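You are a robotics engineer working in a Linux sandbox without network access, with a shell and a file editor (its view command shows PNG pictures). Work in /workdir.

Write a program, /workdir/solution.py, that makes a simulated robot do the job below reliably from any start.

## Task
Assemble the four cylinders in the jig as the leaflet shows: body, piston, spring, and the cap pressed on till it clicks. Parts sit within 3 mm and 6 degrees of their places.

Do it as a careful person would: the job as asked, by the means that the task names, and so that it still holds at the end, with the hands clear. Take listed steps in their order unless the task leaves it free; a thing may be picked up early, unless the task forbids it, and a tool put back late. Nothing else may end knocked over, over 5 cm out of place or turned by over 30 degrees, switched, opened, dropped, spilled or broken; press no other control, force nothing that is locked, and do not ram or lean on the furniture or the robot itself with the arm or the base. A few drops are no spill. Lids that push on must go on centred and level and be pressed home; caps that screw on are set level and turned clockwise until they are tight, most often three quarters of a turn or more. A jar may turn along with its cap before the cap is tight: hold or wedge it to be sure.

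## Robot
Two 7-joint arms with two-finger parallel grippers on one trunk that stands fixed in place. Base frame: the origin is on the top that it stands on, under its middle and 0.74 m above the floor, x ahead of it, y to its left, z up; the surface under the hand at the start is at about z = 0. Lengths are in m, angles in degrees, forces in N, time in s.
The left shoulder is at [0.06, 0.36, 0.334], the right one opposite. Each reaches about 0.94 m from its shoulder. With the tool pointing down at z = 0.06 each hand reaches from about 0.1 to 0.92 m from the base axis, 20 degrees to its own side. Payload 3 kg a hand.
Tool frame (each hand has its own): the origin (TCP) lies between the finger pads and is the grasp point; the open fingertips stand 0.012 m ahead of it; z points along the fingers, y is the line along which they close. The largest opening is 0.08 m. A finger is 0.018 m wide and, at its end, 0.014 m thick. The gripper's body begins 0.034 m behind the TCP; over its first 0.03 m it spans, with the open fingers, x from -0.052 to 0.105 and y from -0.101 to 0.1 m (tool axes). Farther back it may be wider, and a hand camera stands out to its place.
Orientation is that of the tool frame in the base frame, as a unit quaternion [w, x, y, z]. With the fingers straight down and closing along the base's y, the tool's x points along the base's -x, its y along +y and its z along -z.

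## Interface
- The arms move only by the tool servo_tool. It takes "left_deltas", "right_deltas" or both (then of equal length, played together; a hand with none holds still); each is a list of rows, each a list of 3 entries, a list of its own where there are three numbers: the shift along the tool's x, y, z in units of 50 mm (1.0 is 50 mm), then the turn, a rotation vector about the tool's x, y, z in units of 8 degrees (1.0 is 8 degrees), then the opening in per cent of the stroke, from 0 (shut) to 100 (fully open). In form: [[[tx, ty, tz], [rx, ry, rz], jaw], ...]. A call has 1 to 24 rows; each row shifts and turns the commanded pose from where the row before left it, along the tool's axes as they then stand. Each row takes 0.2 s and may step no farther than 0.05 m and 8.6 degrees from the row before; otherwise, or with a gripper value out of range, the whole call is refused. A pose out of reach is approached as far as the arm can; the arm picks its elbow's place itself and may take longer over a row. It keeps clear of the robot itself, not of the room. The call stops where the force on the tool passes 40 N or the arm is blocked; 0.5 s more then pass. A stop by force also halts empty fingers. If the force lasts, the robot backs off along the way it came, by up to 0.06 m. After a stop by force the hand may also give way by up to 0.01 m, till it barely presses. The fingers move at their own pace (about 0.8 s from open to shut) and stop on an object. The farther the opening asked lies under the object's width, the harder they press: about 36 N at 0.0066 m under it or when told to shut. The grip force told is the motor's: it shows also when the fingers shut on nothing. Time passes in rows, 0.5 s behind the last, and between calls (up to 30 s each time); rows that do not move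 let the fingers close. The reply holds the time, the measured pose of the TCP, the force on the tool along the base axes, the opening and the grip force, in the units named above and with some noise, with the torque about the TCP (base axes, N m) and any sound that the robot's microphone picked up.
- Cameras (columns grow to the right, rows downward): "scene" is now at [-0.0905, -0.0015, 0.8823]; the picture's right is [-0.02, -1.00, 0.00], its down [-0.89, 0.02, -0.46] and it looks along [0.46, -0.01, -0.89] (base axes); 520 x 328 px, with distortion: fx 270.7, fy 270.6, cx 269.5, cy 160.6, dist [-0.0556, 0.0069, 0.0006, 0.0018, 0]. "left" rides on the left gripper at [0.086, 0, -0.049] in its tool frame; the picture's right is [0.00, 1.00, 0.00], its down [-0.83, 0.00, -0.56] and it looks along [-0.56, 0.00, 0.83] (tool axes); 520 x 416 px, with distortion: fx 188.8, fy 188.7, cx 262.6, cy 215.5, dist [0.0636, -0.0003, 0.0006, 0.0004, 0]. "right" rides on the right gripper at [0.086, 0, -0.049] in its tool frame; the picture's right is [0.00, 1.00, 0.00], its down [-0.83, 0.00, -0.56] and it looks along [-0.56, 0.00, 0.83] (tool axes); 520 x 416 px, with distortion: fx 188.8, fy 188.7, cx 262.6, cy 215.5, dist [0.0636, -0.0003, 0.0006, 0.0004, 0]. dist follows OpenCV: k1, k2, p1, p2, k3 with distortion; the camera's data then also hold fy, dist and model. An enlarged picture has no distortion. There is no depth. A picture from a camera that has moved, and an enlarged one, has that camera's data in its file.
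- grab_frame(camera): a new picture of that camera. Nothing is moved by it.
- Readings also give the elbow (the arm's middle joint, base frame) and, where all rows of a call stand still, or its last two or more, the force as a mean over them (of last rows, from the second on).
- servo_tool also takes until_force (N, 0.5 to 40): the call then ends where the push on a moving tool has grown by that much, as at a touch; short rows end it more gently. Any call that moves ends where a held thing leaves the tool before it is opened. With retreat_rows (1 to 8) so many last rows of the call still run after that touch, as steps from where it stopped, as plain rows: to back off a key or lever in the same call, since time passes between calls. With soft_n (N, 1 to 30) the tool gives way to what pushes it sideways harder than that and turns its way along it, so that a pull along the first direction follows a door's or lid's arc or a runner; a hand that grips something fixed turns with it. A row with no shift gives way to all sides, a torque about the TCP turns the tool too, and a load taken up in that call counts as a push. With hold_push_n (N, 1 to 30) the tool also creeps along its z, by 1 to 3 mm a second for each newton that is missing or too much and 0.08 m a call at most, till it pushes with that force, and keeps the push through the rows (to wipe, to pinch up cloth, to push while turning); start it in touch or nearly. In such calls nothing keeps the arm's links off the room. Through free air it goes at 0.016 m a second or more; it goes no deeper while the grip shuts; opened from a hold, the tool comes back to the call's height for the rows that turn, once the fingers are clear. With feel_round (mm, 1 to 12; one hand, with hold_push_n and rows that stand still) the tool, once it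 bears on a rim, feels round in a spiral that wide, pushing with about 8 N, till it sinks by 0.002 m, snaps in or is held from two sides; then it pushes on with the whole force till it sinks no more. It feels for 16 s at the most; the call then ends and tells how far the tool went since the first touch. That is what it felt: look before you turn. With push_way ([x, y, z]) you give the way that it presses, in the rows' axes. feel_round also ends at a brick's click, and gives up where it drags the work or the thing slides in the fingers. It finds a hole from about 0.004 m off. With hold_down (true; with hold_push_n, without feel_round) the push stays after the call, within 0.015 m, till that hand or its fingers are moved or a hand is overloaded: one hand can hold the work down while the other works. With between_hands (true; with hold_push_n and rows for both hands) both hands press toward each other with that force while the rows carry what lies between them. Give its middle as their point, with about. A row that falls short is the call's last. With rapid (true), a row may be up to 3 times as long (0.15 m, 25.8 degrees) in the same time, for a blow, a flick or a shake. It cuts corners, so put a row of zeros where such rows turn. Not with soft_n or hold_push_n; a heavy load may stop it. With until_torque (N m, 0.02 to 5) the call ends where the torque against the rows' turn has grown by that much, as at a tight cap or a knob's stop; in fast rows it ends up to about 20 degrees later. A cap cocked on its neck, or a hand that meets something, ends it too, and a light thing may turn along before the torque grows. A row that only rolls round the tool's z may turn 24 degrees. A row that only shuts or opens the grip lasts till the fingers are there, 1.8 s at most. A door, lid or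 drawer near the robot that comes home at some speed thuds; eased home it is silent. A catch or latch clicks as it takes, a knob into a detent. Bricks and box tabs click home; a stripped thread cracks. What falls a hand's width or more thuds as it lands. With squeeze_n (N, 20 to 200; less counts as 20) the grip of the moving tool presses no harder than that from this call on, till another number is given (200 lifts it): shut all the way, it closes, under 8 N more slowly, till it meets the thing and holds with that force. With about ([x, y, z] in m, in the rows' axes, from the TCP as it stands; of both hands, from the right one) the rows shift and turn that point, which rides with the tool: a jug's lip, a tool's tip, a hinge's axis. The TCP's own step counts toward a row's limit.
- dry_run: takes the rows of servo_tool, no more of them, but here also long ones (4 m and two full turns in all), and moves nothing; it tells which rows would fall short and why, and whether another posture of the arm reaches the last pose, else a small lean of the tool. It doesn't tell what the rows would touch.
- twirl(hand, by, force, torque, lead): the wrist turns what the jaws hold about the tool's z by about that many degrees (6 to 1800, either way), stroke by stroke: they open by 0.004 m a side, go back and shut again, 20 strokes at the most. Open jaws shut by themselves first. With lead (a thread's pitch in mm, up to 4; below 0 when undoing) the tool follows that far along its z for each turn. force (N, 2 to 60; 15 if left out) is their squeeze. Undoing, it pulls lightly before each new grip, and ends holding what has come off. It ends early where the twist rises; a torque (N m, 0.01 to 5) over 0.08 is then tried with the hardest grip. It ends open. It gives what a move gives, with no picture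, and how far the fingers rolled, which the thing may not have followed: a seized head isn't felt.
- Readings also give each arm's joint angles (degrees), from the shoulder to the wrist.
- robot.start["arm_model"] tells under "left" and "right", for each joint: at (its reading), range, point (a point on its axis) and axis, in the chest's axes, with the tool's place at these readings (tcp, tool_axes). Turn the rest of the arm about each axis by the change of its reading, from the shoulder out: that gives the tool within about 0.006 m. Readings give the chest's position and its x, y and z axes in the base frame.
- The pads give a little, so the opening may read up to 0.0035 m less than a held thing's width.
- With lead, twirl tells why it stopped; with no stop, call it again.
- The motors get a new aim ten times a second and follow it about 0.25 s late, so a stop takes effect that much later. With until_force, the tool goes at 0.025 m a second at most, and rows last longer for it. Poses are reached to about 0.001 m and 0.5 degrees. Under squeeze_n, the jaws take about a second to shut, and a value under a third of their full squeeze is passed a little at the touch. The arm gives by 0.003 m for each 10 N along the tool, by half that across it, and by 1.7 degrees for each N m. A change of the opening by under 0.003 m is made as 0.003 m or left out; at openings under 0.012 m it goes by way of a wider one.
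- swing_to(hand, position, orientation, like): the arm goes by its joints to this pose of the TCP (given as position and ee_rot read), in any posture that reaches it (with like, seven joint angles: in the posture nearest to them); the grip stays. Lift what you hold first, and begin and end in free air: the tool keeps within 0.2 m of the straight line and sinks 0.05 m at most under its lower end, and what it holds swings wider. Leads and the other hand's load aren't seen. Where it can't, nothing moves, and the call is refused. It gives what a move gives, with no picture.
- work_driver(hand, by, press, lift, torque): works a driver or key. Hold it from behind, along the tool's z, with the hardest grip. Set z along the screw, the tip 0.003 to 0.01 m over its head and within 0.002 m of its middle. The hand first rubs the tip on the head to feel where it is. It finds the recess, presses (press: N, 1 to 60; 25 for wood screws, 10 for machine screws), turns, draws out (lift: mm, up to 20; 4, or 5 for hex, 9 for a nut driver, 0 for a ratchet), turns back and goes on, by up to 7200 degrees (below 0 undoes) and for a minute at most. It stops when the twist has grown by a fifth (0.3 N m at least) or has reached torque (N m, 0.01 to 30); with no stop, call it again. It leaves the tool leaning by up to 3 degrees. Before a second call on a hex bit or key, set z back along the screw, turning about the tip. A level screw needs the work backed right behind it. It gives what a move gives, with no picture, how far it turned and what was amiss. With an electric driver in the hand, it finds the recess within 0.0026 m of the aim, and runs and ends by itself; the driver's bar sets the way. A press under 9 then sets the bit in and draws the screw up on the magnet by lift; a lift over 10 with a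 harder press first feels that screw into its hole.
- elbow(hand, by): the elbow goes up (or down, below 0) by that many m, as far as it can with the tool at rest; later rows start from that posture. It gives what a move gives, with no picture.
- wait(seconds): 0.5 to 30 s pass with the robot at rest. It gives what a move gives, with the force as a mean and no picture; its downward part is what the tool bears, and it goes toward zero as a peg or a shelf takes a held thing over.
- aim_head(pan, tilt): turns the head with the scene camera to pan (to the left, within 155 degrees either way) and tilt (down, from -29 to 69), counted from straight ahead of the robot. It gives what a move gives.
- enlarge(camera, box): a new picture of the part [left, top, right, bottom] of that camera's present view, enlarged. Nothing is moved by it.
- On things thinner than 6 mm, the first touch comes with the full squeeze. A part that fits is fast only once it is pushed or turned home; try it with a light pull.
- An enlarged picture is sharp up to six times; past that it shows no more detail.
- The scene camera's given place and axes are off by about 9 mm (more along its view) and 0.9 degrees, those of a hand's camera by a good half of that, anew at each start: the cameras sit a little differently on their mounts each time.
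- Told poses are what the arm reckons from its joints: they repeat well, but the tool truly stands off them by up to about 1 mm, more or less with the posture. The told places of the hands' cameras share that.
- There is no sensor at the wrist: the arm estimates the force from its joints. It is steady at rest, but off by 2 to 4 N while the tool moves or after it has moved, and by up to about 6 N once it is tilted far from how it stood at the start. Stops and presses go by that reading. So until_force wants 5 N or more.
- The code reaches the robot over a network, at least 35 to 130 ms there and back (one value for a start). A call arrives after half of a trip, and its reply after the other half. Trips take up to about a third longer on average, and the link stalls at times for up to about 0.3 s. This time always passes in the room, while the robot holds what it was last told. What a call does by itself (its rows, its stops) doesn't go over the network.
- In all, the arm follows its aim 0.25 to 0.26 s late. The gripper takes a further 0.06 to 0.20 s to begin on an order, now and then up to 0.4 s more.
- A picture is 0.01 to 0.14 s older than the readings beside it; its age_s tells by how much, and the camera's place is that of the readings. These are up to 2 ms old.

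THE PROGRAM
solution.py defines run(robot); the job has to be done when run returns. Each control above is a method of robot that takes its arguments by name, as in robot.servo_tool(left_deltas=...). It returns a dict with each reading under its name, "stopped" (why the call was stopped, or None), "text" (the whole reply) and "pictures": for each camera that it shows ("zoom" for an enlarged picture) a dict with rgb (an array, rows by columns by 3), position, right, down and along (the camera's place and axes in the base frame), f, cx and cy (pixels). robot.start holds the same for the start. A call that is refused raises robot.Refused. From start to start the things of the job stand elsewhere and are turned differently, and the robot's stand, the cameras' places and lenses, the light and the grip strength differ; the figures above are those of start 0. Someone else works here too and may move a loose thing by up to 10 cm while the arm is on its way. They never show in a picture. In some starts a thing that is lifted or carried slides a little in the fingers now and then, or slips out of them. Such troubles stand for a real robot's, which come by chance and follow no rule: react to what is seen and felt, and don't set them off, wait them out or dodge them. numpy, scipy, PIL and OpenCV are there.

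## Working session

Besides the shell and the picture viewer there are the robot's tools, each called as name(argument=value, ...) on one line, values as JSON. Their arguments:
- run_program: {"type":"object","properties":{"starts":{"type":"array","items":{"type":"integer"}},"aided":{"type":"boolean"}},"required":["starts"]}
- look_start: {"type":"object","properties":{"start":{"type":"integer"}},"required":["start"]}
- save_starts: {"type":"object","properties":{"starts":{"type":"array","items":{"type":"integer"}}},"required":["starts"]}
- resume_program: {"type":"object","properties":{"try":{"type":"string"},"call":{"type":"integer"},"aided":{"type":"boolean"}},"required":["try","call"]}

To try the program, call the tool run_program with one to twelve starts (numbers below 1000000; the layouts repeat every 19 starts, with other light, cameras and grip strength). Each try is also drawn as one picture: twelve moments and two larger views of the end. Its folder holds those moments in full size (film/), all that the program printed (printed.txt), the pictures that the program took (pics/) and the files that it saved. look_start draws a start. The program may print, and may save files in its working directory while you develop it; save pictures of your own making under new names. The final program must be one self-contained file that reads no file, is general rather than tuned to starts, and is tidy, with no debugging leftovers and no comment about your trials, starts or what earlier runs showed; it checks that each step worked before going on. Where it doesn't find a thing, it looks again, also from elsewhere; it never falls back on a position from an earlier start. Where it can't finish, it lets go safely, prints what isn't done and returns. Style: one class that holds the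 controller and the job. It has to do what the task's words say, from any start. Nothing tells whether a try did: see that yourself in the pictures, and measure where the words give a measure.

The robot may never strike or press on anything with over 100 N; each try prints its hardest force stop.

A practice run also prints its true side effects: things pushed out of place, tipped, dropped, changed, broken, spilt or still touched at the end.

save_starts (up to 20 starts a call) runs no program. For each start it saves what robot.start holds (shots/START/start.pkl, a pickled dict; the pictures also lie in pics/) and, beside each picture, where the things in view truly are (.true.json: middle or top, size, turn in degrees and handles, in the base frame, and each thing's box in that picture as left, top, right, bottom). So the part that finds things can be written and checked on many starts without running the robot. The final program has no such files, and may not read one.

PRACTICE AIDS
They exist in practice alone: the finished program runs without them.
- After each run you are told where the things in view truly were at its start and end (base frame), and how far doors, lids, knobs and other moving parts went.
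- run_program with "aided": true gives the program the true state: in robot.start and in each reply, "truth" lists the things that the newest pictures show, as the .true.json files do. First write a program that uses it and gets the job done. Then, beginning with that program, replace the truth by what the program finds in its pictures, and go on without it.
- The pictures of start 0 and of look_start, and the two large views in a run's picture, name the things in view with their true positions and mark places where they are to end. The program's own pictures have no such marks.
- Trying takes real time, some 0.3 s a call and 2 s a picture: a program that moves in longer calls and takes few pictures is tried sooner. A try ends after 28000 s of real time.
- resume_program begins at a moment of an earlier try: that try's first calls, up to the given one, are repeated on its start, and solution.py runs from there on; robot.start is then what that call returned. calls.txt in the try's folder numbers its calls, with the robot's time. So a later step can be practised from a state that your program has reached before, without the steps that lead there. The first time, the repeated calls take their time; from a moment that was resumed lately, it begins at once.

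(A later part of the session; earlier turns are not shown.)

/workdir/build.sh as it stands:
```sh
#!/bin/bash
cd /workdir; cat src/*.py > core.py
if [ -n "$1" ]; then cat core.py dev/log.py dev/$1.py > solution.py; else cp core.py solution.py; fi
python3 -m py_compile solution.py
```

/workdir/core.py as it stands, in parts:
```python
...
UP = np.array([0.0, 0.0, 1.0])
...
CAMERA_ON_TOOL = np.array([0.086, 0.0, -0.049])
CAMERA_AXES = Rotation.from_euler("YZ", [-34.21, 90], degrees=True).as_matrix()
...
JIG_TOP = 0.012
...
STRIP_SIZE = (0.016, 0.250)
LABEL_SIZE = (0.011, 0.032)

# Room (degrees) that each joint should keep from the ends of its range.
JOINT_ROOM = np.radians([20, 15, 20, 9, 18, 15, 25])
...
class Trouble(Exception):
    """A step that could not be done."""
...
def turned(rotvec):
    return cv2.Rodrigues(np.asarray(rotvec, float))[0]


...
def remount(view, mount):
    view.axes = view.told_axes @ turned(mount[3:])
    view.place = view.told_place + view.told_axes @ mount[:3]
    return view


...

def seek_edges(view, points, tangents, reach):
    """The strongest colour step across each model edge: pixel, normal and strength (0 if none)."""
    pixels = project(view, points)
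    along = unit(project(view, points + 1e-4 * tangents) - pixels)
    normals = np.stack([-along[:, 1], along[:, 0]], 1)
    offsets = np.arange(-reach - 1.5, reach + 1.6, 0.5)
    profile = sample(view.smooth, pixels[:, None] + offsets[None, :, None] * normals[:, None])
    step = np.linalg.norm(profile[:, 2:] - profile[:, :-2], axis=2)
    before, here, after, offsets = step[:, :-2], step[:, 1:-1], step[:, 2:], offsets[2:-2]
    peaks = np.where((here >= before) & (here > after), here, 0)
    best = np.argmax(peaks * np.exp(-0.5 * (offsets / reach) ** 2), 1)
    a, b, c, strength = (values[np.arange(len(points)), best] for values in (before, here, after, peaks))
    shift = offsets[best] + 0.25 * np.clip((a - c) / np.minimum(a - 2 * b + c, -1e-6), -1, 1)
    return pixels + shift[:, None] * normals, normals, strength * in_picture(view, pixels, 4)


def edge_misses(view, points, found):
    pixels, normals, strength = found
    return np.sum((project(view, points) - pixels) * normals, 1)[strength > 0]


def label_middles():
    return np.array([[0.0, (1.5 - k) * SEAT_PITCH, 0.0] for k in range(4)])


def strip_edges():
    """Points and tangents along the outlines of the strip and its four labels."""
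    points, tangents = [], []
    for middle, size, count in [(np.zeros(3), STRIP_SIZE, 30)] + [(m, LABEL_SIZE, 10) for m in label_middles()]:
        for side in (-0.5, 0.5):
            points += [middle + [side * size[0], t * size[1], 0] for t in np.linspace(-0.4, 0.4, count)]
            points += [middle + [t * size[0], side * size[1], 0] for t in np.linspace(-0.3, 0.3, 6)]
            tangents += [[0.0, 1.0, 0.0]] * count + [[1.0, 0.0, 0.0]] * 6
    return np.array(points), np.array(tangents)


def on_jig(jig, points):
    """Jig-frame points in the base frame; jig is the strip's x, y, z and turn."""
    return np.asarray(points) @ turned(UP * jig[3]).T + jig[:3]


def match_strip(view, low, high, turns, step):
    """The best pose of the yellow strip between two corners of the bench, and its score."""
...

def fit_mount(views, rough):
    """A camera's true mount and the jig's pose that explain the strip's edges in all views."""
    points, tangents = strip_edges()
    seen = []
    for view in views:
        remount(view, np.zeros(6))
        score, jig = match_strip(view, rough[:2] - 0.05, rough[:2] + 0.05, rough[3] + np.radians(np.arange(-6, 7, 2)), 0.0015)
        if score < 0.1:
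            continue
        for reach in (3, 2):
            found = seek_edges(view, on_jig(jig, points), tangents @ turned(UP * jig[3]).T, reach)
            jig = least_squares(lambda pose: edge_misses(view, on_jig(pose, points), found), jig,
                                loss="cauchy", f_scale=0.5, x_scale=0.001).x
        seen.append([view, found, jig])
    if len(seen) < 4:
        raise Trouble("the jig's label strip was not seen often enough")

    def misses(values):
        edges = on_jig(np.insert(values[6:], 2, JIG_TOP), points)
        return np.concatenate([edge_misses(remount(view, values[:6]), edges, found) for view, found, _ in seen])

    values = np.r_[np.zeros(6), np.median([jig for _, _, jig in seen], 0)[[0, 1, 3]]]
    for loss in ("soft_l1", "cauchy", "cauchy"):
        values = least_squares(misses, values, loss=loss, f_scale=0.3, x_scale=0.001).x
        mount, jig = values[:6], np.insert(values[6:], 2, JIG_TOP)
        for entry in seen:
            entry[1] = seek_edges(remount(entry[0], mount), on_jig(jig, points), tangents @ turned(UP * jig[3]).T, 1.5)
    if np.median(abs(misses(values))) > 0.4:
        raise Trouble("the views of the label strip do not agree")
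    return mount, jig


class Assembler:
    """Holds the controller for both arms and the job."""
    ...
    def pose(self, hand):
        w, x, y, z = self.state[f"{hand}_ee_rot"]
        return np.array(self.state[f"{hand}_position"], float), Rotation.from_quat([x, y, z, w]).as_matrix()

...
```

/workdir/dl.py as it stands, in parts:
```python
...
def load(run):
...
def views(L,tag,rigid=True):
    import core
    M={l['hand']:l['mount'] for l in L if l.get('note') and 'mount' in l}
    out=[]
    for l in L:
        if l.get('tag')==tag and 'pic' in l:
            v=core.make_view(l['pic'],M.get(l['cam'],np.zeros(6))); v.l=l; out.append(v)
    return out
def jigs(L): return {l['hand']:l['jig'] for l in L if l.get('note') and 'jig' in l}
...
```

View /workdir/v/a.png

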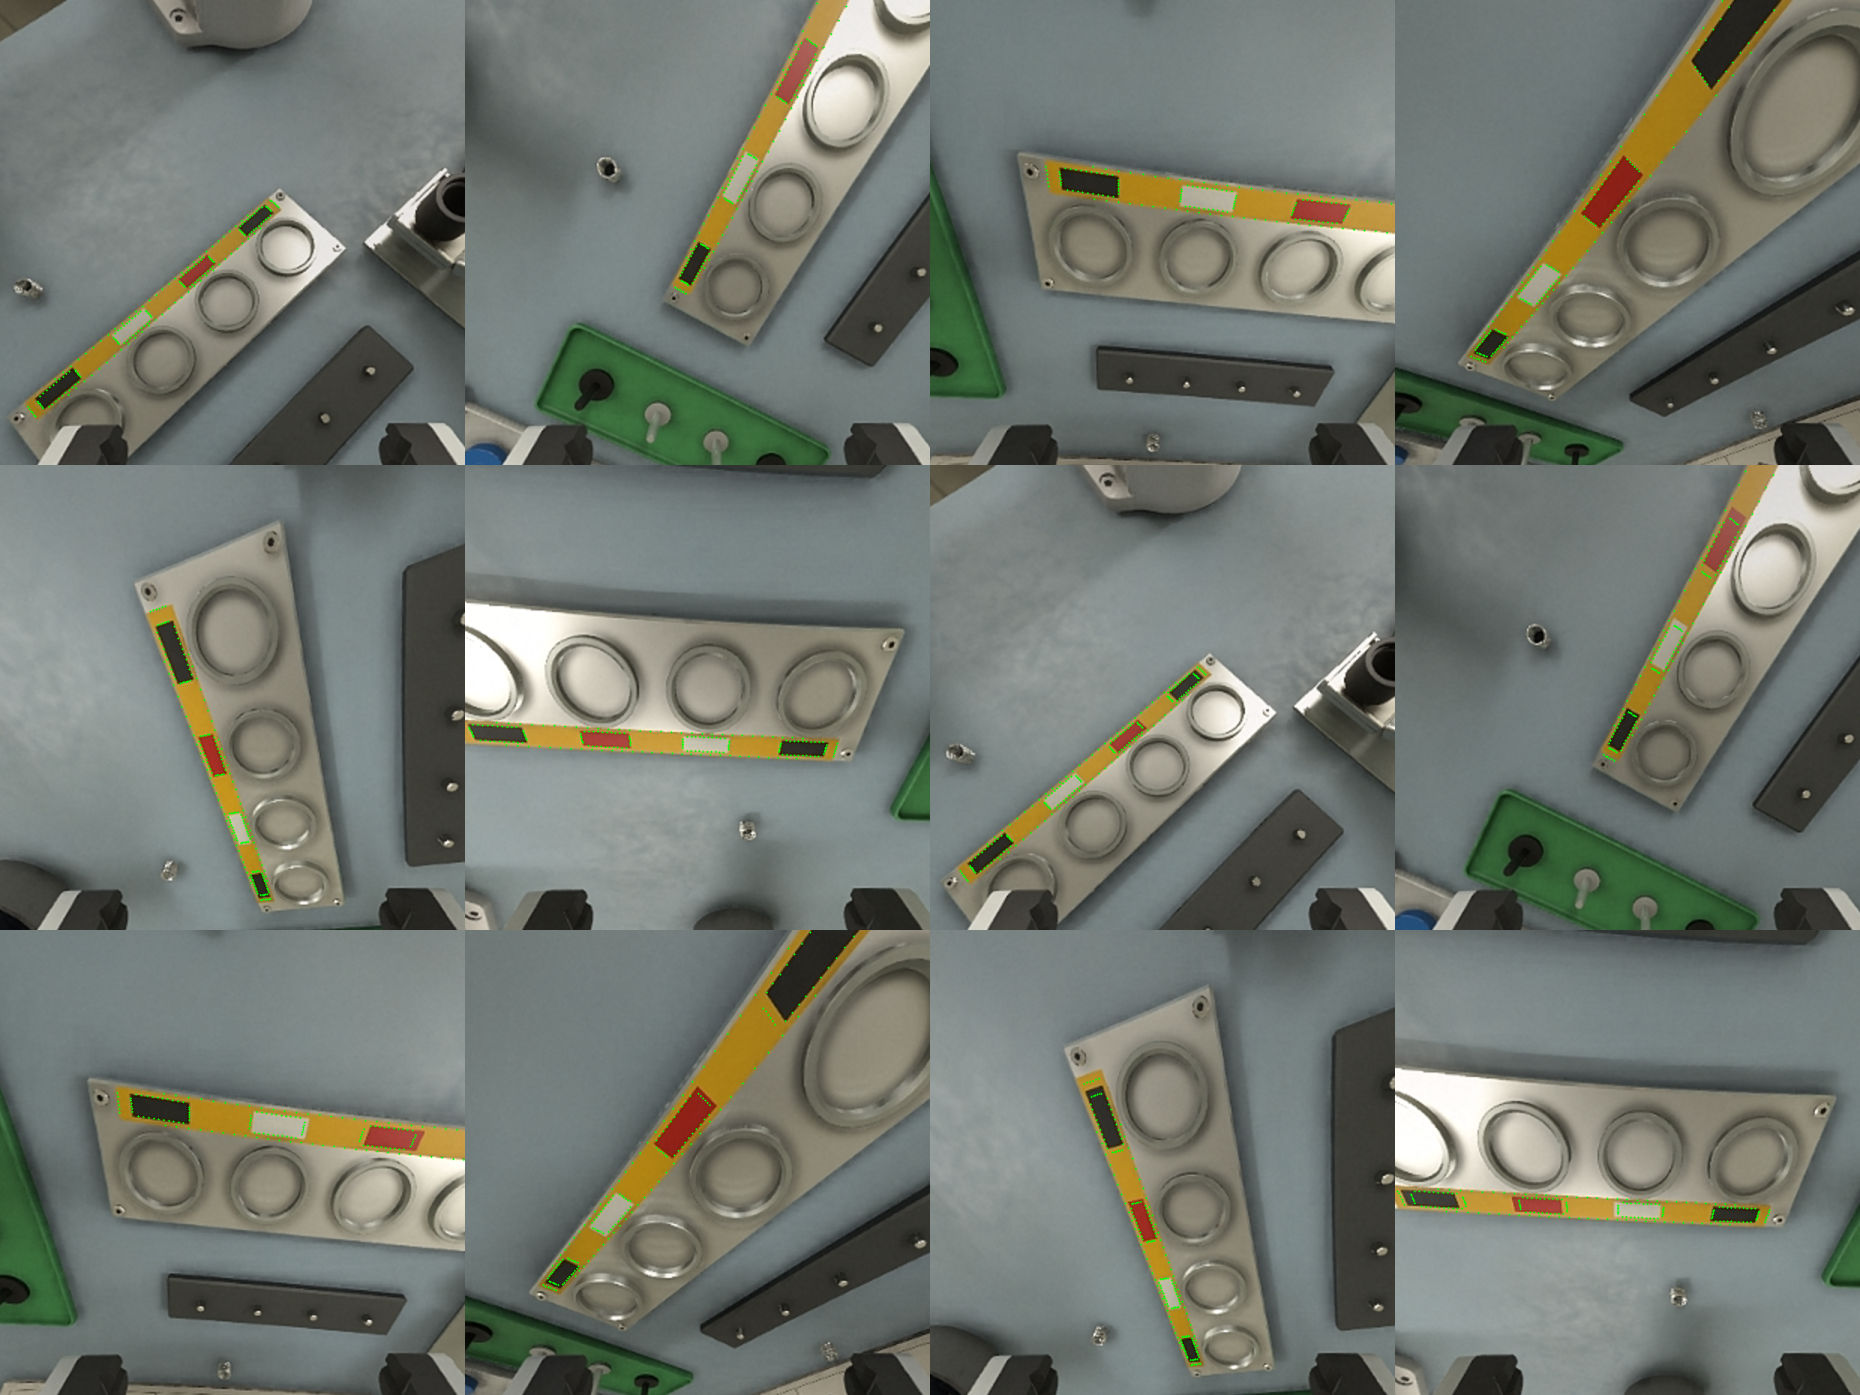

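```bash
cd /workdir; python3 - <<'EOF'
f=open('/workdir/src/10_geom.py').read()
f=f.replace('''def seek_edges(view, points, tangents, reach):
    """The strongest colour step across each model edge: pixel, normal and strength (0 if none)."""''','''def seek_edges(view, points, tangents, reach, colour=None):
    """The strongest step across each model edge, in any colour or toward the given one: pixel, normal, strength."""''')
f=f.replace('''    step = np.linalg.norm(profile[:, 2:] - profile[:, :-2], axis=2)
''','''    step = profile[:, 2:] - profile[:, :-2]
    step = np.linalg.norm(step, axis=2) if colour is None else np.maximum(step @ colour, 0)
''')
i=f.index("def strip_edges"); j=f.index("def on_jig")
f=f[:i]+'''def strip_edges():
    """Points and tangents along the outlines of the strip and its labels, with yellow on the same side of all."""
    points, tangents = [], []
    for middle, size, count, way in [(np.zeros(3), STRIP_SIZE, 30, -1)] + [(m, LABEL_SIZE, 10, 1) for m in label_middles()]:
        for side in (-1, 1):
            points += [middle + [side * size[0] / 2, t * size[1], 0] for t in np.linspace(-0.4, 0.4, count)]
            points += [middle + [t * size[0], side * size[1] / 2, 0] for t in np.linspace(-0.3, 0.3, 8)]
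            tangents += [[0.0, side * way, 0.0]] * count + [[-side * way, 0.0, 0.0]] * 8
    return np.array(points), np.array(tangents)


'''+f[j:]
open('/workdir/src/10_geom.py','w').write(f)
open('/workdir/src/15_fit.py','w').write('''

def fit_mount(views, rough):
    """A camera's true mount and the jig's pose that explain the label strip's edges in all views."""
    points, tangents = strip_edges()

    def seek(view, jig, reach):
        pixels, normals, strength = seek_edges(view, on_jig(jig, points), tangents @ turned(UP * jig[3]).T, reach, YELLOW)
        return pixels, normals, strength * (strength > 0.3 * np.percentile(strength, 80))

    seen = []
    for view in views:
        remount(view, np.zeros(6))
        turns = rough[3] + np.radians(np.arange(-6, 7, 2))
        score, jig = match_strip(view, rough[:2] - 0.05, rough[:2] + 0.05, turns, 0.0015)
        if score > 0.1:
            for reach in (10, 5, 2):
                found = seek(view, jig, reach)
                jig = least_squares(lambda pose: edge_misses(view, on_jig(pose, points), found), jig,
                                    loss="soft_l1", x_scale=0.001).x
            seen.append((view, seek(view, jig, 2)))
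    if len(seen) < 4:
        raise Trouble("the jig's label strip was not seen often enough")

    def misses(values):
        edges = on_jig(np.insert(values[6:], 2, JIG_TOP), points)
        return np.concatenate([edge_misses(remount(view, values[:6]), edges, found) for view, found in seen])

    values = least_squares(misses, np.r_[np.zeros(6), rough[[0, 1, 3]]], loss="soft_l1", f_scale=0.5, x_scale=0.001).x
    if np.percentile(abs(misses(values)), 80) > 1.0:
        raise Trouble("the views of the label strip do not agree")
    return values[:6], np.insert(values[6:], 2, JIG_TOP)
''')
f=open('/workdir/src/00_head.py').read()
f=f.replace("LABEL_SIZE = (0.011, 0.032)\n","LABEL_SIZE = (0.011, 0.032)\nYELLOW = np.array([0.0, 1.0, -1.0])\n")
open('/workdir/src/00_head.py','w').write(f)
EOF
./build.sh survey2; cat > t3.py <<'EOF'
from dl import *
from core import *
import glob
P,T=strip_edges()
for run in sorted(glob.glob('runs/01[12]_*')):
  L=load(run)
  for h,j0 in jigs(L).items():
   for mode in (0,1):
    V=[v for v in views(L,'cal') if v.l['cam']==h]
    if mode==1:
        for v in V: v.told_place=np.array(v.l['state'][h+'_position'])+v.told_axes@CAMERA_AXES.T@CAMERA_ON_TOOL
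    m,j=fit_mount(V,j0)
    rs=[]
    for v in V:
        f=seek_edges(remount(v,m),on_jig(j,P),T@turned(UP*j[3]).T,2,YELLOW); r=edge_misses(v,on_jig(j,P),f); rs.append(r)
    r=np.concatenate(rs)
    print(run,h,mode,(CAMERA_AXES@m[:3]*1e3).round(2),np.degrees(CAMERA_AXES@m[3:]).round(2),(j*1e3).round(1),np.percentile(abs(r),[50,80]).round(2),np.median(r).round(2))
EOF
python3 t3.py
```

```text
runs/011_start0 left 0 [ 3.77  1.98 -3.93] [ 0.38 -0.7   0.15] [260.6 -20.7  12.   -0.1] [0.42 0.8 ] 0.26
runs/011_start0 left 1 [ 4.29  2.35 -3.57] [ 0.43 -0.82  0.15] [261.2 -20.6  12.   -0. ] [0.42 0.83] 0.26
runs/011_start0 right 0 [ 4.36  2.06 -1.77] [-0.31 -0.52 -0.24] [261.1 -19.3  12.    0.3] [0.37 0.69] 0.24
runs/011_start0 right 1 [ 4.69  2.23 -0.67] [-0.22 -0.67 -0.29] [261.1 -20.2  12.    1.2] [0.41 0.71] 0.26
runs/011_start1 left 0 [-5.08 -3.37  9.24] [-0.47 -0.7  -0.08] [261.6  79.9  12.    5. ] [0.33 0.64] 0.18
runs/011_start1 left 1 [-5.05 -3.43  9.31] [-0.52 -0.72 -0.1 ] [261.4  79.8  12.    5.1] [0.32 0.61] 0.19
runs/011_start2 left 0 [-3.33 -0.21  8.1 ] [-0.9   0.16  0.18] [ 260.6 -220.1   12.     1.7] [0.44 0.8 ] 0.28
runs/011_start2 left 1 [-2.95  0.5   8.4 ] [-0.67  0.05  0.08] [ 261.1 -220.    12.     4.4] [0.42 0.79] 0.27
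runs/011_start2 right 0 [ 2.96 -0.02  3.88] [ 0.07 -0.49 -0.43] [ 260.8 -219.4   12.     2.5] [0.49 0.9 ] 0.32
runs/011_start2 right 1 [ 3.24 -0.01  4.68] [ 0.01 -0.61 -0.3 ] [ 261.  -219.9   12.     0.2] [0.52 0.92] 0.34
runs/011_start3 left 0 [0.74 3.1  7.8 ] [ 0.15 -0.69  0.62] [261.4 -20.5  12.   -0.2] [0.38 0.72] 0.24
runs/011_start3 left 1 [0.48 2.72 7.69] [ 0.06 -0.6   0.62] [261.4 -20.2  12.   -0.5] [0.36 0.69] 0.24
runs/011_start3 right 0 [-0.36  3.12  3.76] [ 0.53 -0.04 -0.2 ] [260.8 -19.6  12.   -1.6] [0.4  0.75] 0.26
runs/011_start3 right 1 [-0.09  3.14  4.39] [ 0.55 -0.13 -0.2 ] [261.3 -19.9  12.   -1.5] [0.41 0.81] 0.24
runs/012_start1 left 0 [-5.   -3.79  9.3 ] [-0.57 -0.77 -0.06] [261.7  79.7  12.    4.2] [0.33 0.63] 0.19
runs/012_start1 left 1 [-4.61 -3.97  9.68] [-0.58 -0.87 -0.11] [261.2  79.8  12.    5.2] [0.34 0.65] 0.19
runs/012_start1 right 0 [ 3.27 -0.93  5.74] [ 0.39 -0.68 -0.11] [261.2  79.3  12.    2.3] [0.46 0.81] 0.29
runs/012_start1 right 1 [ 3.66 -0.38  6.69] [ 0.49 -0.82 -0.07] [261.1  80.   12.    2. ] [0.46 0.8 ] 0.28
runs/012_start9 left 0 [11.93 -1.62 -2.74] [ 0.08 -0.89 -0.11] [210.8  79.7  12.    5.4] [0.43 0.78] 0.28
runs/012_start9 left 1 [11.62 -1.89 -2.79] [ 0.03 -0.8  -0.12] [211.1  80.2  12.    5.2] [0.41 0.78] 0.26
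```

```bash
cd /workdir; cat > t3.py <<'EOF'
from dl import *
from core import *
import glob
P,T=strip_edges()
cls=[]
for k in range(5):
    for s in (0,1):
        cls+=[k*4+s]*(30 if k==0 else 10)+[k*4+2+s]*8
cls=np.array(cls)
N=np.cross(T,UP)
for run in sorted(glob.glob('runs/01[12]_*')):
  L=load(run)
  for h,j0 in jigs(L).items():
    V=[v for v in views(L,'cal') if v.l['cam']==h]
    m,j=fit_mount(V,j0)
    F=[seek_edges(remount(v,m),on_jig(j,P),T@turned(UP*j[3]).T,2,YELLOW) for v in V]
    F=[(a,b,c*(c>0.3*np.percentile(c,80))) for a,b,c in F]
    f0=V[0].focal.copy()
    for free in (0,1):
        def res(x):
            Q=P+N*x[9:29][cls][:,None]
            E=on_jig(np.insert(x[6:9],2,JIG_TOP),Q)
            out=[]
            for v,f in zip(V,F):
                v.focal=f0*(1+free*x[29])
                out.append(edge_misses(remount(v,x[:6]),E,f)+x[30]*1e3)
            return np.r_[np.concatenate(out),x[9:29]*300]
        x=least_squares(res,np.r_[m,j[[0,1,3]],np.zeros(22)],loss='soft_l1',f_scale=0.5,x_scale=0.001).x
        print(run,h,(CAMERA_AXES@x[:3]*1e3).round(2),np.degrees(CAMERA_AXES@x[3:6]).round(2),(x[6:9]*1e3).round(1),np.percentile(abs(res(x)),[50,80]).round(2),'f%',(x[29]*100).round(2),'px',(x[30]*1e3).round(2))
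        if not free: print('     ',(x[9:29]*1e3).round(2))
EOF
python3 t3.py
```

```text
runs/011_start0 left [ 3.94  1.82 -3.72] [ 0.35 -0.78  0.09] [260.7 -20.8   0.3] [0.27 0.52] f% 24.77 px -0.76
      [ 0.55  0.72  1.05  1.    0.17  0.15  0.47  0.62  0.09  0.12  0.77  0.58  0.26  0.26  1.4   1.27 -0.01 -0.07  0.84  0.6 ]
runs/011_start0 left [ 4.45  2.23 -5.19] [ 0.44 -0.67  0.15] [260.8 -20.7   0.4] [0.26 0.52] f% 0.85 px -0.72
runs/011_start0 right [ 4.3   2.28 -1.87] [-0.29 -0.51 -0.18] [261.1 -19.3  -0.8] [0.21 0.39] f% -28.41 px -0.78
      [0.51 0.74 0.75 1.01 0.16 0.04 0.76 0.97 0.22 0.06 0.81 0.92 0.42 0.32 0.96 1.11 0.28 0.21 0.84 0.64]
runs/011_start0 right [ 4.78  2.   -2.94] [-0.35 -0.45 -0.22] [261.1 -19.4  -0.8] [0.22 0.39] f% 0.62 px -0.73
runs/011_start1 left [-5.05 -3.41  9.46] [-0.48 -0.75 -0.09] [261.7  79.9   5. ] [0.23 0.44] f% -438.76 px -0.68
      [0.42 0.53 0.76 0.9  0.22 0.24 0.58 0.45 0.27 0.2  0.55 0.54 0.35 0.3  0.81 0.99 0.23 0.15 0.66 0.68]
runs/011_start1 left [-4.26 -3.    7.27] [-0.39 -0.57 -0.01] [261.8  79.9   4.8] [0.22 0.45] f% 1.34 px -0.6
runs/011_start2 left [-3.29 -0.41  8.47] [-0.94  0.08  0.12] [ 260.7 -220.1    2.6] [0.25 0.48] f% 3.98 px -0.72
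      [ 0.52  0.7   1.    0.85  0.12  0.1   0.58  0.23 -0.01 -0.04  0.64  0.63  0.27  0.22  1.33  1.37 -0.09 -0.1   0.73  0.75]
runs/011_start2 left [-1.7  -0.22  5.98] [-0.85  0.09  0.13] [ 260.6 -219.9    3.8] [0.23 0.42] f% 1.63 px -0.73
runs/011_start2 right [2.82 0.06 4.16] [ 0.09 -0.49 -0.41] [ 260.9 -219.3    1.9] [0.23 0.42] f% 0.14 px -0.69
      [ 0.51  0.85  0.88  1.23 -0.19 -0.32  0.6   0.65 -0.28 -0.34  0.61  0.61  0.19  0.16  1.27  1.2  -0.11 -0.14  0.27  0.47]
runs/011_start2 right [3.03 0.13 3.86] [ 0.09 -0.49 -0.39] [ 260.9 -219.3    1.6] [0.24 0.42] f% 0.2 px -0.68
runs/011_start3 left [0.88 2.94 7.75] [ 0.11 -0.74  0.59] [261.4 -20.5   0.3] [0.24 0.45] f% -27.32 px -0.74
      [0.51 0.66 0.8  0.68 0.11 0.22 0.44 0.98 0.18 0.1  0.68 0.52 0.36 0.32 1.26 1.16 0.02 0.07 1.05 0.59]
runs/011_start3 left [1.44 3.15 6.61] [ 0.16 -0.69  0.62] [261.4 -20.4   0.5] [0.24 0.45] f% 0.68 px -0.67
runs/011_start3 right [-0.58  3.36  4.29] [ 0.57 -0.07 -0.13] [260.9 -19.5  -2.6] [0.23 0.42] f% -23.2 px -0.81
      [ 0.63  0.81  1.19  1.49  0.04 -0.01  0.98  0.61  0.1   0.07  0.86  0.67  0.38  0.37  0.9   1.28  0.2   0.2   0.5   0.95]
runs/011_start3 right [0.29 3.08 2.4 ] [ 0.5   0.02 -0.18] [260.9 -19.6  -2.8] [0.23 0.42] f% 1.1 px -0.71
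runs/012_start1 left [-4.81 -3.83  9.  ] [-0.57 -0.79 -0.1 ] [261.6  79.8   4.7] [0.23 0.45] f% 329.18 px -0.63
      [0.33 0.47 0.38 0.42 0.22 0.22 0.28 0.88 0.24 0.16 0.56 0.59 0.32 0.22 0.99 0.83 0.23 0.12 0.96 0.38]
runs/012_start1 left [-4.13 -3.48  6.92] [-0.49 -0.61 -0.02] [261.8  79.9   4.5] [0.23 0.45] f% 1.24 px -0.56
runs/012_start1 right [ 2.98 -0.8   6.05] [ 0.41 -0.66 -0.07] [261.4  79.4   1.7] [0.22 0.42] f% -4.68 px -0.78
      [ 0.54  0.76  1.06  1.37 -0.07 -0.18  0.86  0.53 -0.03 -0.06  0.75  0.68  0.37  0.34  0.93  1.25  0.09  0.09  0.49  0.69]
runs/012_start1 right [ 3.6  -1.05  4.91] [ 0.35 -0.63 -0.1 ] [261.3  79.3   1.5] [0.22 0.42] f% 0.68 px -0.72
runs/012_start9 left [12.09 -1.74 -3.06] [ 0.07 -0.9  -0.14] [210.9  79.7   6.3] [0.25 0.49] f% 0.59 px -0.76
      [0.42 0.67 0.38 0.5  0.29 0.24 0.54 0.83 0.27 0.12 0.63 0.91 0.41 0.26 1.19 1.08 0.25 0.14 1.18 0.55]
runs/012_start9 left [13.35 -1.56 -5.92] [ 0.13 -0.75 -0.11] [210.9  79.9   6.9] [0.24 0.46] f% 1.68 px -0.61
```

```bash
cd /workdir; cat > t3.py <<'EOF'
from dl import *
from core import *
import glob
P,T=strip_edges()
cls=[]
for k in range(5):
    for s in (0,1):
        cls+=[k*4+s]*(30 if k==0 else 10)+[k*4+2+s]*8
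cls=np.array(cls)
N=np.cross(T,UP)
for run in sorted(glob.glob('runs/01[12]_*')):
  L=load(run)
  for h,j0 in jigs(L).items():
    V=[v for v in views(L,'cal') if v.l['cam']==h]
    m,j=fit_mount(V,j0)
    for v in V:
        y=cv2.GaussianBlur(v.rgb@np.float32([0.299,0.587,0.114]),(0,0),0.5); v.smooth=np.dstack([y]*3)
    F=[seek_edges(remount(v,m),on_jig(j,P),T@turned(UP*j[3]).T,1.5) for v in V]
    F=[(a,b,c*(c>0.2*np.percentile(c,80))*(cls>3)) for a,b,c in F]
    f0=V[0].focal.copy()
    for free in (0,1,2):
        if free==2:
            for v in V: v.told_place=np.array(v.l['state'][h+'_position'])+v.told_axes@CAMERA_AXES.T@CAMERA_ON_TOOL
        def res(x):
            Q=P+N*x[9:29][cls][:,None]
            E=on_jig(np.insert(x[6:9],2,JIG_TOP),Q)
            out=[]
            for v,f in zip(V,F):
                v.focal=f0*(1+(free==1)*x[29])
                out.append(edge_misses(remount(v,x[:6]),E,f))
            return np.r_[np.concatenate(out),x[9:29]*300]
        x=least_squares(res,np.r_[m,j[[0,1,3]],np.zeros(22)],loss='soft_l1',f_scale=0.5,x_scale=0.001).x
        print(run,h,(CAMERA_AXES@x[:3]*1e3).round(2),np.degrees(CAMERA_AXES@x[3:6]).round(2),(x[6:9]*1e3).round(1),np.percentile(abs(res(x)),[50,80]).round(2),'f%',(x[29]*100*(free==1)).round(2))
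        if not free: print('     ',(x[13:29]*1e3).round(2))
EOF
python3 t3.py
```

```text
runs/011_start0 left [ 3.42  2.22 -3.75] [ 0.46 -0.62  0.1 ] [260.8 -20.8   0.6] [0.26 0.46] f% 0.0
      [-0.05 -0.05 -0.1  -0.09 -0.04  0.11 -0.07 -0.01  0.39  0.11  0.04  0.25 -0.09 -0.1  -0.18 -0.21]
runs/011_start0 left [ 4.16  2.64 -5.7 ] [ 0.56 -0.49  0.15] [260.8 -20.8  -0.1] [0.25 0.43] f% 1.13
runs/011_start0 left [ 4.07  2.61 -3.82] [ 0.52 -0.72  0.1 ] [261.2 -20.7   0.4] [0.25 0.48] f% 0.0
runs/011_start0 right [ 4.6   2.16 -1.75] [-0.3  -0.58 -0.25] [261.1 -19.3  -0.1] [0.18 0.36] f% 0.0
      [ 0.01 -0.04 -0.17  0.08 -0.01  0.14  0.06 -0.01  0.14  0.05  0.09  0.07 -0.02 -0.1   0.16 -0.03]
runs/011_start0 right [ 5.46  1.7  -3.79] [-0.4  -0.46 -0.32] [261.  -19.4   0. ] [0.17 0.32] f% 1.16
runs/011_start0 right [ 4.86  2.26 -0.58] [-0.21 -0.71 -0.31] [261.2 -20.2   1.1] [0.18 0.38] f% 0.0
runs/011_start1 left [-4.98 -3.3   9.48] [-0.44 -0.74 -0.11] [261.6  79.9   3.1] [0.23 0.47] f% 0.0
      [ 0.18 -0.25  0.12 -0.13  0.09 -0.03 -0.05  0.04  0.06  0.12  0.02  0.21 -0.19  0.2  -0.01  0.01]
runs/011_start1 left [-4.25 -3.01  7.36] [-0.36 -0.57 -0.05] [261.7  80.    2.2] [0.24 0.48] f% 1.32
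runs/011_start1 left [-4.86 -3.31  9.17] [-0.47 -0.73 -0.13] [261.3  79.9   3.8] [0.21 0.47] f% 0.0
runs/011_start2 left [-3.25  0.15  8.49] [-0.83  0.11  0.23] [ 260.7 -220.1   -0.2] [0.21 0.43] f% 0.0
      [ 0.02 -0.12 -0.09 -0.19 -0.02 -0.05 -0.16  0.    0.2   0.06  0.19  0.22 -0.26 -0.03 -0.05 -0.06]
runs/011_start2 left [-2.24  0.13  6.49] [-0.79  0.16  0.21] [ 260.6 -219.9    1.1] [0.18 0.37] f% 1.21
runs/011_start2 left [-2.86  0.87  8.54] [-0.59  0.02  0.13] [ 261.2 -220.     2.6] [0.19 0.38] f% 0.0
runs/011_start2 right [2.72 0.3  4.45] [ 0.12 -0.48 -0.37] [ 261.  -219.3   -1.3] [0.16 0.34] f% -0.0
      [ 0.13  0.14 -0.15 -0.27  0.01  0.14 -0.1  -0.24  0.4  -0.06  0.2   0.14 -0.35 -0.19 -0.44 -0.07]
runs/011_start2 right [3.27 0.47 3.6 ] [ 0.14 -0.48 -0.32] [ 261.  -219.3   -2.2] [0.16 0.33] f% 0.53
runs/011_start2 right [3.09 0.39 5.26] [ 0.07 -0.63 -0.21] [ 261.1 -219.8   -4.2] [0.2  0.41] f% 0.0
runs/011_start3 left [0.64 3.32 7.68] [ 0.24 -0.63  0.59] [261.5 -20.5  -2.2] [0.2  0.44] f% 0.0
      [ 0.2  -0.24 -0.1   0.24  0.11  0.08 -0.05 -0.05  0.24  0.27  0.15  0.17 -0.28  0.14  0.09 -0.25]
runs/011_start3 left [1.53 3.56 5.88] [ 0.31 -0.57  0.61] [261.4 -20.4  -2.5] [0.17 0.38] f% 1.06
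runs/011_start3 left [0.37 3.01 7.48] [ 0.15 -0.53  0.61] [261.4 -20.2  -2. ] [0.17 0.34] f% 0.0
runs/011_start3 right [-0.3   3.11  4.27] [ 0.53 -0.1  -0.24] [261.  -19.6  -1.7] [0.21 0.48] f% 0.0
      [-0.03  0.24  0.02 -0.2   0.02  0.29  0.04 -0.18  0.25 -0.03 -0.02  0.19 -0.04 -0.22 -0.19  0.17]
runs/011_start3 right [0.79 2.8  1.76] [ 0.44  0.03 -0.28] [260.9 -19.6  -2.5] [0.2 0.4] f% 1.45
runs/011_start3 right [-0.06  3.09  4.86] [ 0.55 -0.18 -0.26] [261.5 -19.9  -1.4] [0.24 0.54] f% 0.0
runs/012_start1 left [-4.77 -3.63  8.89] [-0.52 -0.77 -0.09] [261.6  79.8   5.3] [0.22 0.46] f% -0.0
      [-0.09  0.09 -0.23  0.38  0.    0.07 -0.07  0.16  0.17  0.04  0.21  0.16  0.07 -0.11  0.37 -0.33]
runs/012_start1 left [-4.05 -3.37  6.65] [-0.45 -0.57 -0.03] [261.7  79.9   4.3] [0.21 0.47] f% 1.36
runs/012_start1 left [-4.47 -3.8   9.56] [-0.53 -0.88 -0.13] [261.2  79.9   5.4] [0.23 0.49] f% 0.0
runs/012_start1 right [ 3.28 -0.83  6.09] [ 0.44 -0.72 -0.19] [261.4  79.3   2.2] [0.23 0.43] f% 0.0
      [ 0.    0.12 -0.07 -0.19 -0.03 -0.   -0.05 -0.23  0.34  0.04  0.08  0.18 -0.18 -0.2  -0.18  0.01]
runs/012_start1 right [ 4.41 -1.26  3.8 ] [ 0.33 -0.63 -0.25] [261.3  79.2   2.1] [0.21 0.4 ] f% 1.34
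runs/012_start1 right [ 3.68 -0.29  7.16] [ 0.54 -0.88 -0.13] [261.4  80.    1.9] [0.23 0.44] f% 0.0
runs/012_start9 left [12.15 -1.44 -3.11] [ 0.14 -0.88 -0.12] [210.8  79.7   4.6] [0.23 0.57] f% 0.0
      [ 0.17 -0.16 -0.2   0.25  0.06  0.03 -0.2   0.28  0.14  0.24  0.25  0.14 -0.09  0.11  0.43 -0.31]
runs/012_start9 left [13.66 -1.23 -6.66] [ 0.21 -0.69 -0.08] [210.8  79.9   5.2] [0.21 0.46] f% 2.03
runs/012_start9 left [11.98 -1.69 -3.39] [ 0.08 -0.79 -0.12] [211.   80.3   4.2] [0.22 0.53] f% 0.0
```

```bash
cd /workdir; cat > t3.py <<'EOF'
from dl import *
from core import *
import glob
P,T=strip_edges()
cls=[]
for k in range(5):
    for s in (0,1):
        cls+=[k*4+s]*(30 if k==0 else 10)+[k*4+2+s]*8
cls=np.array(cls)
N=np.cross(T,UP)
D=[]
for run in sorted(glob.glob('runs/01[12]_*')):
  L=load(run)
  for h,j0 in jigs(L).items():
    V=[v for v in views(L,'cal') if v.l['cam']==h]
    m,j=fit_mount(V,j0)
    for v in V:
        y=cv2.GaussianBlur(v.rgb@np.float32([0.299,0.587,0.114]),(0,0),0.5); v.smooth=np.dstack([y]*3)
    F=[seek_edges(remount(v,m),on_jig(j,P),T@turned(UP*j[3]).T,1.5) for v in V]
    F=[(a,b,c*(c>0.2*np.percentile(c,80))*(cls>3)) for a,b,c in F]
    D.append((run,h,V,F,m,j,V[0].focal.copy(),V[0].dist.copy(),V[0].centre.copy()))
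for name,free in (('none',[]),('z',[0]),('f',[1]),('pitch',[2]),('k1',[3]),('c',[4,5]),('z f k',[0,1,3])):
    print(name)
    for run,h,V,F,m,j,f0,d0,c0 in D:
        def res(x):
            e=np.zeros(6); e[free]=x[9:]
            E=on_jig(np.insert(x[6:9],2,JIG_TOP+e[0]),P*(1+e[2]))
            out=[]
            for v,f in zip(V,F):
                v.focal=f0*(1+e[1]); v.dist=d0+[e[3],0,0,0,0]; v.centre=c0+e[4:]*1e3
                out.append(edge_misses(remount(v,x[:6]),E,f))
            return np.concatenate(out)
        x=least_squares(res,np.r_[m,j[[0,1,3]],np.zeros(len(free))],loss='soft_l1',f_scale=0.5,x_scale=0.001).x
        print('  ',run[5:],h[0],(CAMERA_AXES@x[:3]*1e3).round(2),np.degrees(CAMERA_AXES@x[3:6]).round(2),(x[6:9]*1e3).round(1),np.percentile(abs(res(x)),[50,80]).round(2),(x[9:]*1e3).round(1))
EOF
python3 t3.py
```

```text
none
   011_start0 l [ 3.38  2.16 -3.76] [ 0.44 -0.61  0.09] [260.8 -20.8   0.4] [0.26 0.51] []
   011_start0 r [ 4.52  2.14 -1.63] [-0.3  -0.57 -0.25] [261.1 -19.3  -0.3] [0.18 0.38] []
   011_start1 l [-4.94 -3.28  9.41] [-0.44 -0.75 -0.11] [261.6  79.9   5. ] [0.25 0.48] []
   011_start2 l [-3.32  0.16  8.35] [-0.83  0.14  0.23] [ 260.7 -220.1    0.5] [0.24 0.45] []
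   011_start2 r [2.69 0.21 4.17] [ 0.1  -0.45 -0.4 ] [ 261.  -219.3   -0.6] [0.21 0.42] []
   011_start3 l [0.54 3.34 7.9 ] [ 0.24 -0.64  0.59] [261.5 -20.5  -0.2] [0.23 0.46] []
   011_start3 r [-0.27  3.1   4.06] [ 0.53 -0.09 -0.25] [261.  -19.6  -2.7] [0.24 0.49] []
   012_start1 l [-4.97 -3.69  9.32] [-0.54 -0.76 -0.1 ] [261.7  79.7   4.4] [0.25 0.5 ] []
   012_start1 r [ 3.29 -0.86  5.98] [ 0.44 -0.71 -0.2 ] [261.4  79.3   2. ] [0.25 0.49] []
   012_start9 l [11.84 -1.54 -2.68] [ 0.11 -0.86 -0.12] [210.9  79.7   5.7] [0.23 0.55] []
z
   011_start0 l [ 1.61  2.53 -6.78] [ 0.54 -0.08  0.11] [260.9 -20.8   0.8] [0.19 0.39] [2.3]
   011_start0 r [ 3.2   1.8  -3.79] [-0.37 -0.19 -0.29] [261.3 -19.3  -0.1] [0.13 0.26] [1.7]
   011_start1 l [-7.4  -2.74  6.39] [-0.37  0.02  0.13] [261.9  80.    1.8] [0.14 0.27] [2.3]
   011_start2 l [-4.52  0.34  5.46] [-0.77  0.51  0.23] [ 260.7 -220.     0.9] [0.17 0.32] [2.4]
   011_start2 r [1.96 0.36 2.39] [ 0.12 -0.24 -0.43] [ 261.3 -219.1   -0.1] [0.22 0.4 ] [1.4]
   011_start3 l [-0.42  3.5   5.94] [ 0.28 -0.33  0.6 ] [261.5 -20.5  -0.1] [0.2  0.38] [1.5]
   011_start3 r [-1.57  2.83  1.79] [ 0.47  0.33 -0.3 ] [261.1 -19.5  -2.2] [0.18 0.36] [1.7]
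   012_start1 l [-7.3  -3.26  6.32] [-0.49 -0.02  0.12] [261.9  79.8   1.5] [0.13 0.27] [2.3]
   012_start1 r [ 2.19 -1.15  3.73] [ 0.36 -0.36 -0.22] [261.5  79.3   1.6] [0.21 0.43] [1.7]
   012_start9 l [ 9.3  -0.85 -5.82] [ 0.19 -0.14  0.18] [211.3  79.7   1.5] [0.13 0.25] [2.5]
f
   011_start0 l [ 3.91  2.47 -5.29] [ 0.52 -0.49  0.13] [260.8 -20.8   0.8] [0.24 0.5 ] [9.3]
   011_start0 r [ 5.07  1.84 -3.13] [-0.37 -0.46 -0.3 ] [261.1 -19.4  -0.5] [0.18 0.35] [8.8]
   011_start1 l [-4.38 -3.08  7.63] [-0.38 -0.58 -0.06] [261.6  80.    5. ] [0.26 0.49] [11.6]
   011_start2 l [-2.39  0.08  6.91] [-0.81  0.14  0.2 ] [ 260.7 -220.     1.7] [0.2  0.41] [10.6]
   011_start2 r [3.5  0.52 3.12] [ 0.15 -0.46 -0.31] [ 260.9 -219.3   -2. ] [0.22 0.42] [7.8]
   011_start3 l [1.06 3.44 6.79] [ 0.27 -0.59  0.6 ] [261.5 -20.4   0.3] [0.21 0.42] [7.1]
   011_start3 r [0.66 2.84 1.82] [ 0.45  0.04 -0.29] [260.9 -19.6  -3.2] [0.22 0.42] [13.6]
   012_start1 l [-4.48 -3.51  7.62] [-0.49 -0.6  -0.06] [261.6  79.8   4.4] [0.24 0.49] [10.7]
   012_start1 r [ 3.89 -1.05  4.57] [ 0.38 -0.63 -0.23] [261.4  79.2   1.5] [0.23 0.47] [8.8]
   012_start9 l [12.74 -1.48 -5.04] [ 0.15 -0.7  -0.11] [210.9  79.8   6.4] [0.24 0.52] [14.8]
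pitch
   011_start0 l [ 3.37  2.15 -3.75] [ 0.44 -0.61  0.09] [260.8 -20.8   0.4] [0.26 0.51] [-0.1]
   011_start0 r [ 4.61  2.13 -1.74] [-0.3  -0.58 -0.25] [261.1 -19.3  -0.3] [0.19 0.38] [1.]
   011_start1 l [-5.01 -3.3   9.53] [-0.44 -0.74 -0.11] [261.6  79.9   5. ] [0.24 0.49] [-0.9]
   011_start2 l [-3.34  0.14  8.42] [-0.83  0.14  0.22] [ 260.7 -220.1    0.6] [0.23 0.45] [-0.4]
   011_start2 r [2.56 0.32 4.49] [ 0.13 -0.45 -0.38] [ 261.  -219.3   -0.9] [0.21 0.45] [-2.]
   011_start3 l [0.65 3.38 7.7 ] [ 0.25 -0.64  0.6 ] [261.5 -20.5  -0.3] [0.22 0.45] [1.5]
   011_start3 r [-0.37  3.13  4.27] [ 0.54 -0.09 -0.24] [261.  -19.5  -2.7] [0.25 0.48] [-1.6]
   012_start1 l [-4.77 -3.63  8.91] [-0.52 -0.77 -0.09] [261.6  79.8   4.4] [0.23 0.47] [3.]
   012_start1 r [ 3.22 -0.83  6.08] [ 0.45 -0.71 -0.2 ] [261.4  79.3   1.9] [0.25 0.48] [-0.8]
   012_start9 l [12.11 -1.46 -3.05] [ 0.14 -0.88 -0.12] [210.8  79.7   5.8] [0.23 0.57] [2.8]
k1
   011_start0 l [ 3.4   2.13 -3.9 ] [ 0.44 -0.59  0.09] [260.8 -20.8   0.4] [0.26 0.5 ] [1.5]
   011_start0 r [ 4.47  2.03 -1.01] [-0.32 -0.63 -0.3 ] [261.1 -19.3  -0.2] [0.17 0.36] [-6.6]
   011_start1 l [-4.97 -3.25  9.6 ] [-0.43 -0.77 -0.1 ] [261.6  79.9   5. ] [0.25 0.48] [-2.]
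   011_start2 l [-3.32  0.16  8.34] [-0.83  0.14  0.23] [ 260.7 -220.1    0.5] [0.24 0.45] [0.]
   011_start2 r [ 2.99 -0.    4.8 ] [ 0.05 -0.61 -0.41] [ 261.  -219.3   -1. ] [0.22 0.42] [-5.3]
   011_start3 l [0.49 3.42 8.46] [ 0.26 -0.7   0.62] [261.5 -20.5  -0.2] [0.22 0.44] [-6.1]
   011_start3 r [-0.31  2.85  5.02] [ 0.48 -0.21 -0.31] [261.  -19.6  -2.4] [0.23 0.45] [-10.9]
   012_start1 l [-5.05 -3.63  9.57] [-0.53 -0.78 -0.08] [261.7  79.8   4.3] [0.25 0.49] [-3.]
   012_start1 r [ 3.25 -0.99  6.71] [ 0.41 -0.8  -0.24] [261.4  79.3   2.1] [0.25 0.47] [-7.7]
   012_start9 l [11.83 -1.37 -1.73] [ 0.15 -0.99 -0.09] [210.9  79.7   5.7] [0.24 0.5 ] [-9.]
c
   011_start0 l [ 3.21  1.98 -3.71] [ 0.62 -0.45  0.24] [260.8 -20.8  -0.2] [0.22 0.46] [-1.1 -0.5]
   011_start0 r [ 4.92  1.82 -0.98] [-0.07 -0.49 -0.16] [261.  -19.4  -0.2] [0.16 0.32] [-1.3 -0.8]
   011_start1 l [-4.82 -3.1   9.76] [-0.43 -0.62 -0.09] [261.6  80.    4.8] [0.26 0.46] [ 0.2 -0.7]
   011_start2 l [-3.37  0.04  8.79] [-0.66  0.61  0.4 ] [ 260.7 -220.     0.1] [0.21 0.41] [-0.9 -1.8]
   011_start2 r [ 3.06 -0.19  4.55] [ 0.17 -0.48 -0.3 ] [ 260.9 -219.3   -1.5] [0.22 0.44] [-0.8 -0.3]
   011_start3 l [0.75 3.51 8.77] [ 0.21 -0.29  0.62] [261.5 -20.4  -0.2] [0.19 0.4 ] [ 0.3 -1.8]
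   011_start3 r [0.14 2.58 4.9 ] [ 0.64  0.16 -0.2 ] [260.9 -19.6  -2.6] [0.24 0.43] [-1.  -1.6]
   012_start1 l [-5.08 -3.69  9.74] [-0.42 -0.44  0.03] [261.7  79.8   3.7] [0.23 0.47] [-0.6 -1.3]
   012_start1 r [ 3.61 -1.19  6.68] [ 0.61 -0.56 -0.1 ] [261.3  79.2   1.7] [0.23 0.45] [-1.2 -1.1]
   012_start9 l [12.24 -1.24 -1.78] [ 0.13 -0.6  -0.08] [210.9  79.8   5.5] [0.26 0.54] [ 0.2 -1.6]
z f k
   011_start0 l [ 1.49  2.46 -7.32] [ 0.52 -0.    0.09] [260.9 -20.8   0.8] [0.19 0.38] [ 2.5 -0.6  4.9]
   011_start0 r [ 3.45  1.69 -3.53] [-0.4  -0.24 -0.32] [261.2 -19.4  -0.1] [0.13 0.26] [ 1.5  2.3 -4.4]
   011_start1 l [-7.24 -2.73  6.16] [-0.36  0.03  0.13] [261.9  80.    1.9] [0.14 0.27] [2.2 1.8 0.3]
   011_start2 l [-3.79  0.22  4.8 ] [-0.79  0.48  0.21] [ 260.7 -220.     1.4] [0.15 0.3 ] [2.1 5.6 4.6]
   011_start2 r [2.75 0.31 3.02] [ 0.1  -0.42 -0.38] [ 261.2 -219.2   -1.2] [0.22 0.4 ] [ 0.9  3.1 -3. ]
   011_start3 l [-0.15  3.54  6.31] [ 0.3  -0.41  0.62] [261.5 -20.5   0.1] [0.2  0.37] [ 1.3  2.1 -4.1]
   011_start3 r [-0.85  2.62  1.92] [ 0.42  0.21 -0.34] [261.  -19.6  -2.5] [0.18 0.35] [ 1.3  6.2 -7. ]
   012_start1 l [-7.43 -3.26  6.45] [-0.5  -0.02  0.12] [261.9  79.8   1.4] [0.13 0.27] [ 2.3 -1.4  0.2]
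   012_start1 r [ 2.53 -1.23  4.26] [ 0.34 -0.46 -0.25] [261.4  79.2   1.6] [0.21 0.42] [ 1.4  2.3 -5.3]
   012_start9 l [ 9.72 -0.87 -6.16] [ 0.19 -0.17  0.17] [211.3  79.7   1.9] [0.11 0.25] [ 2.4  3.9 -1.2]
```

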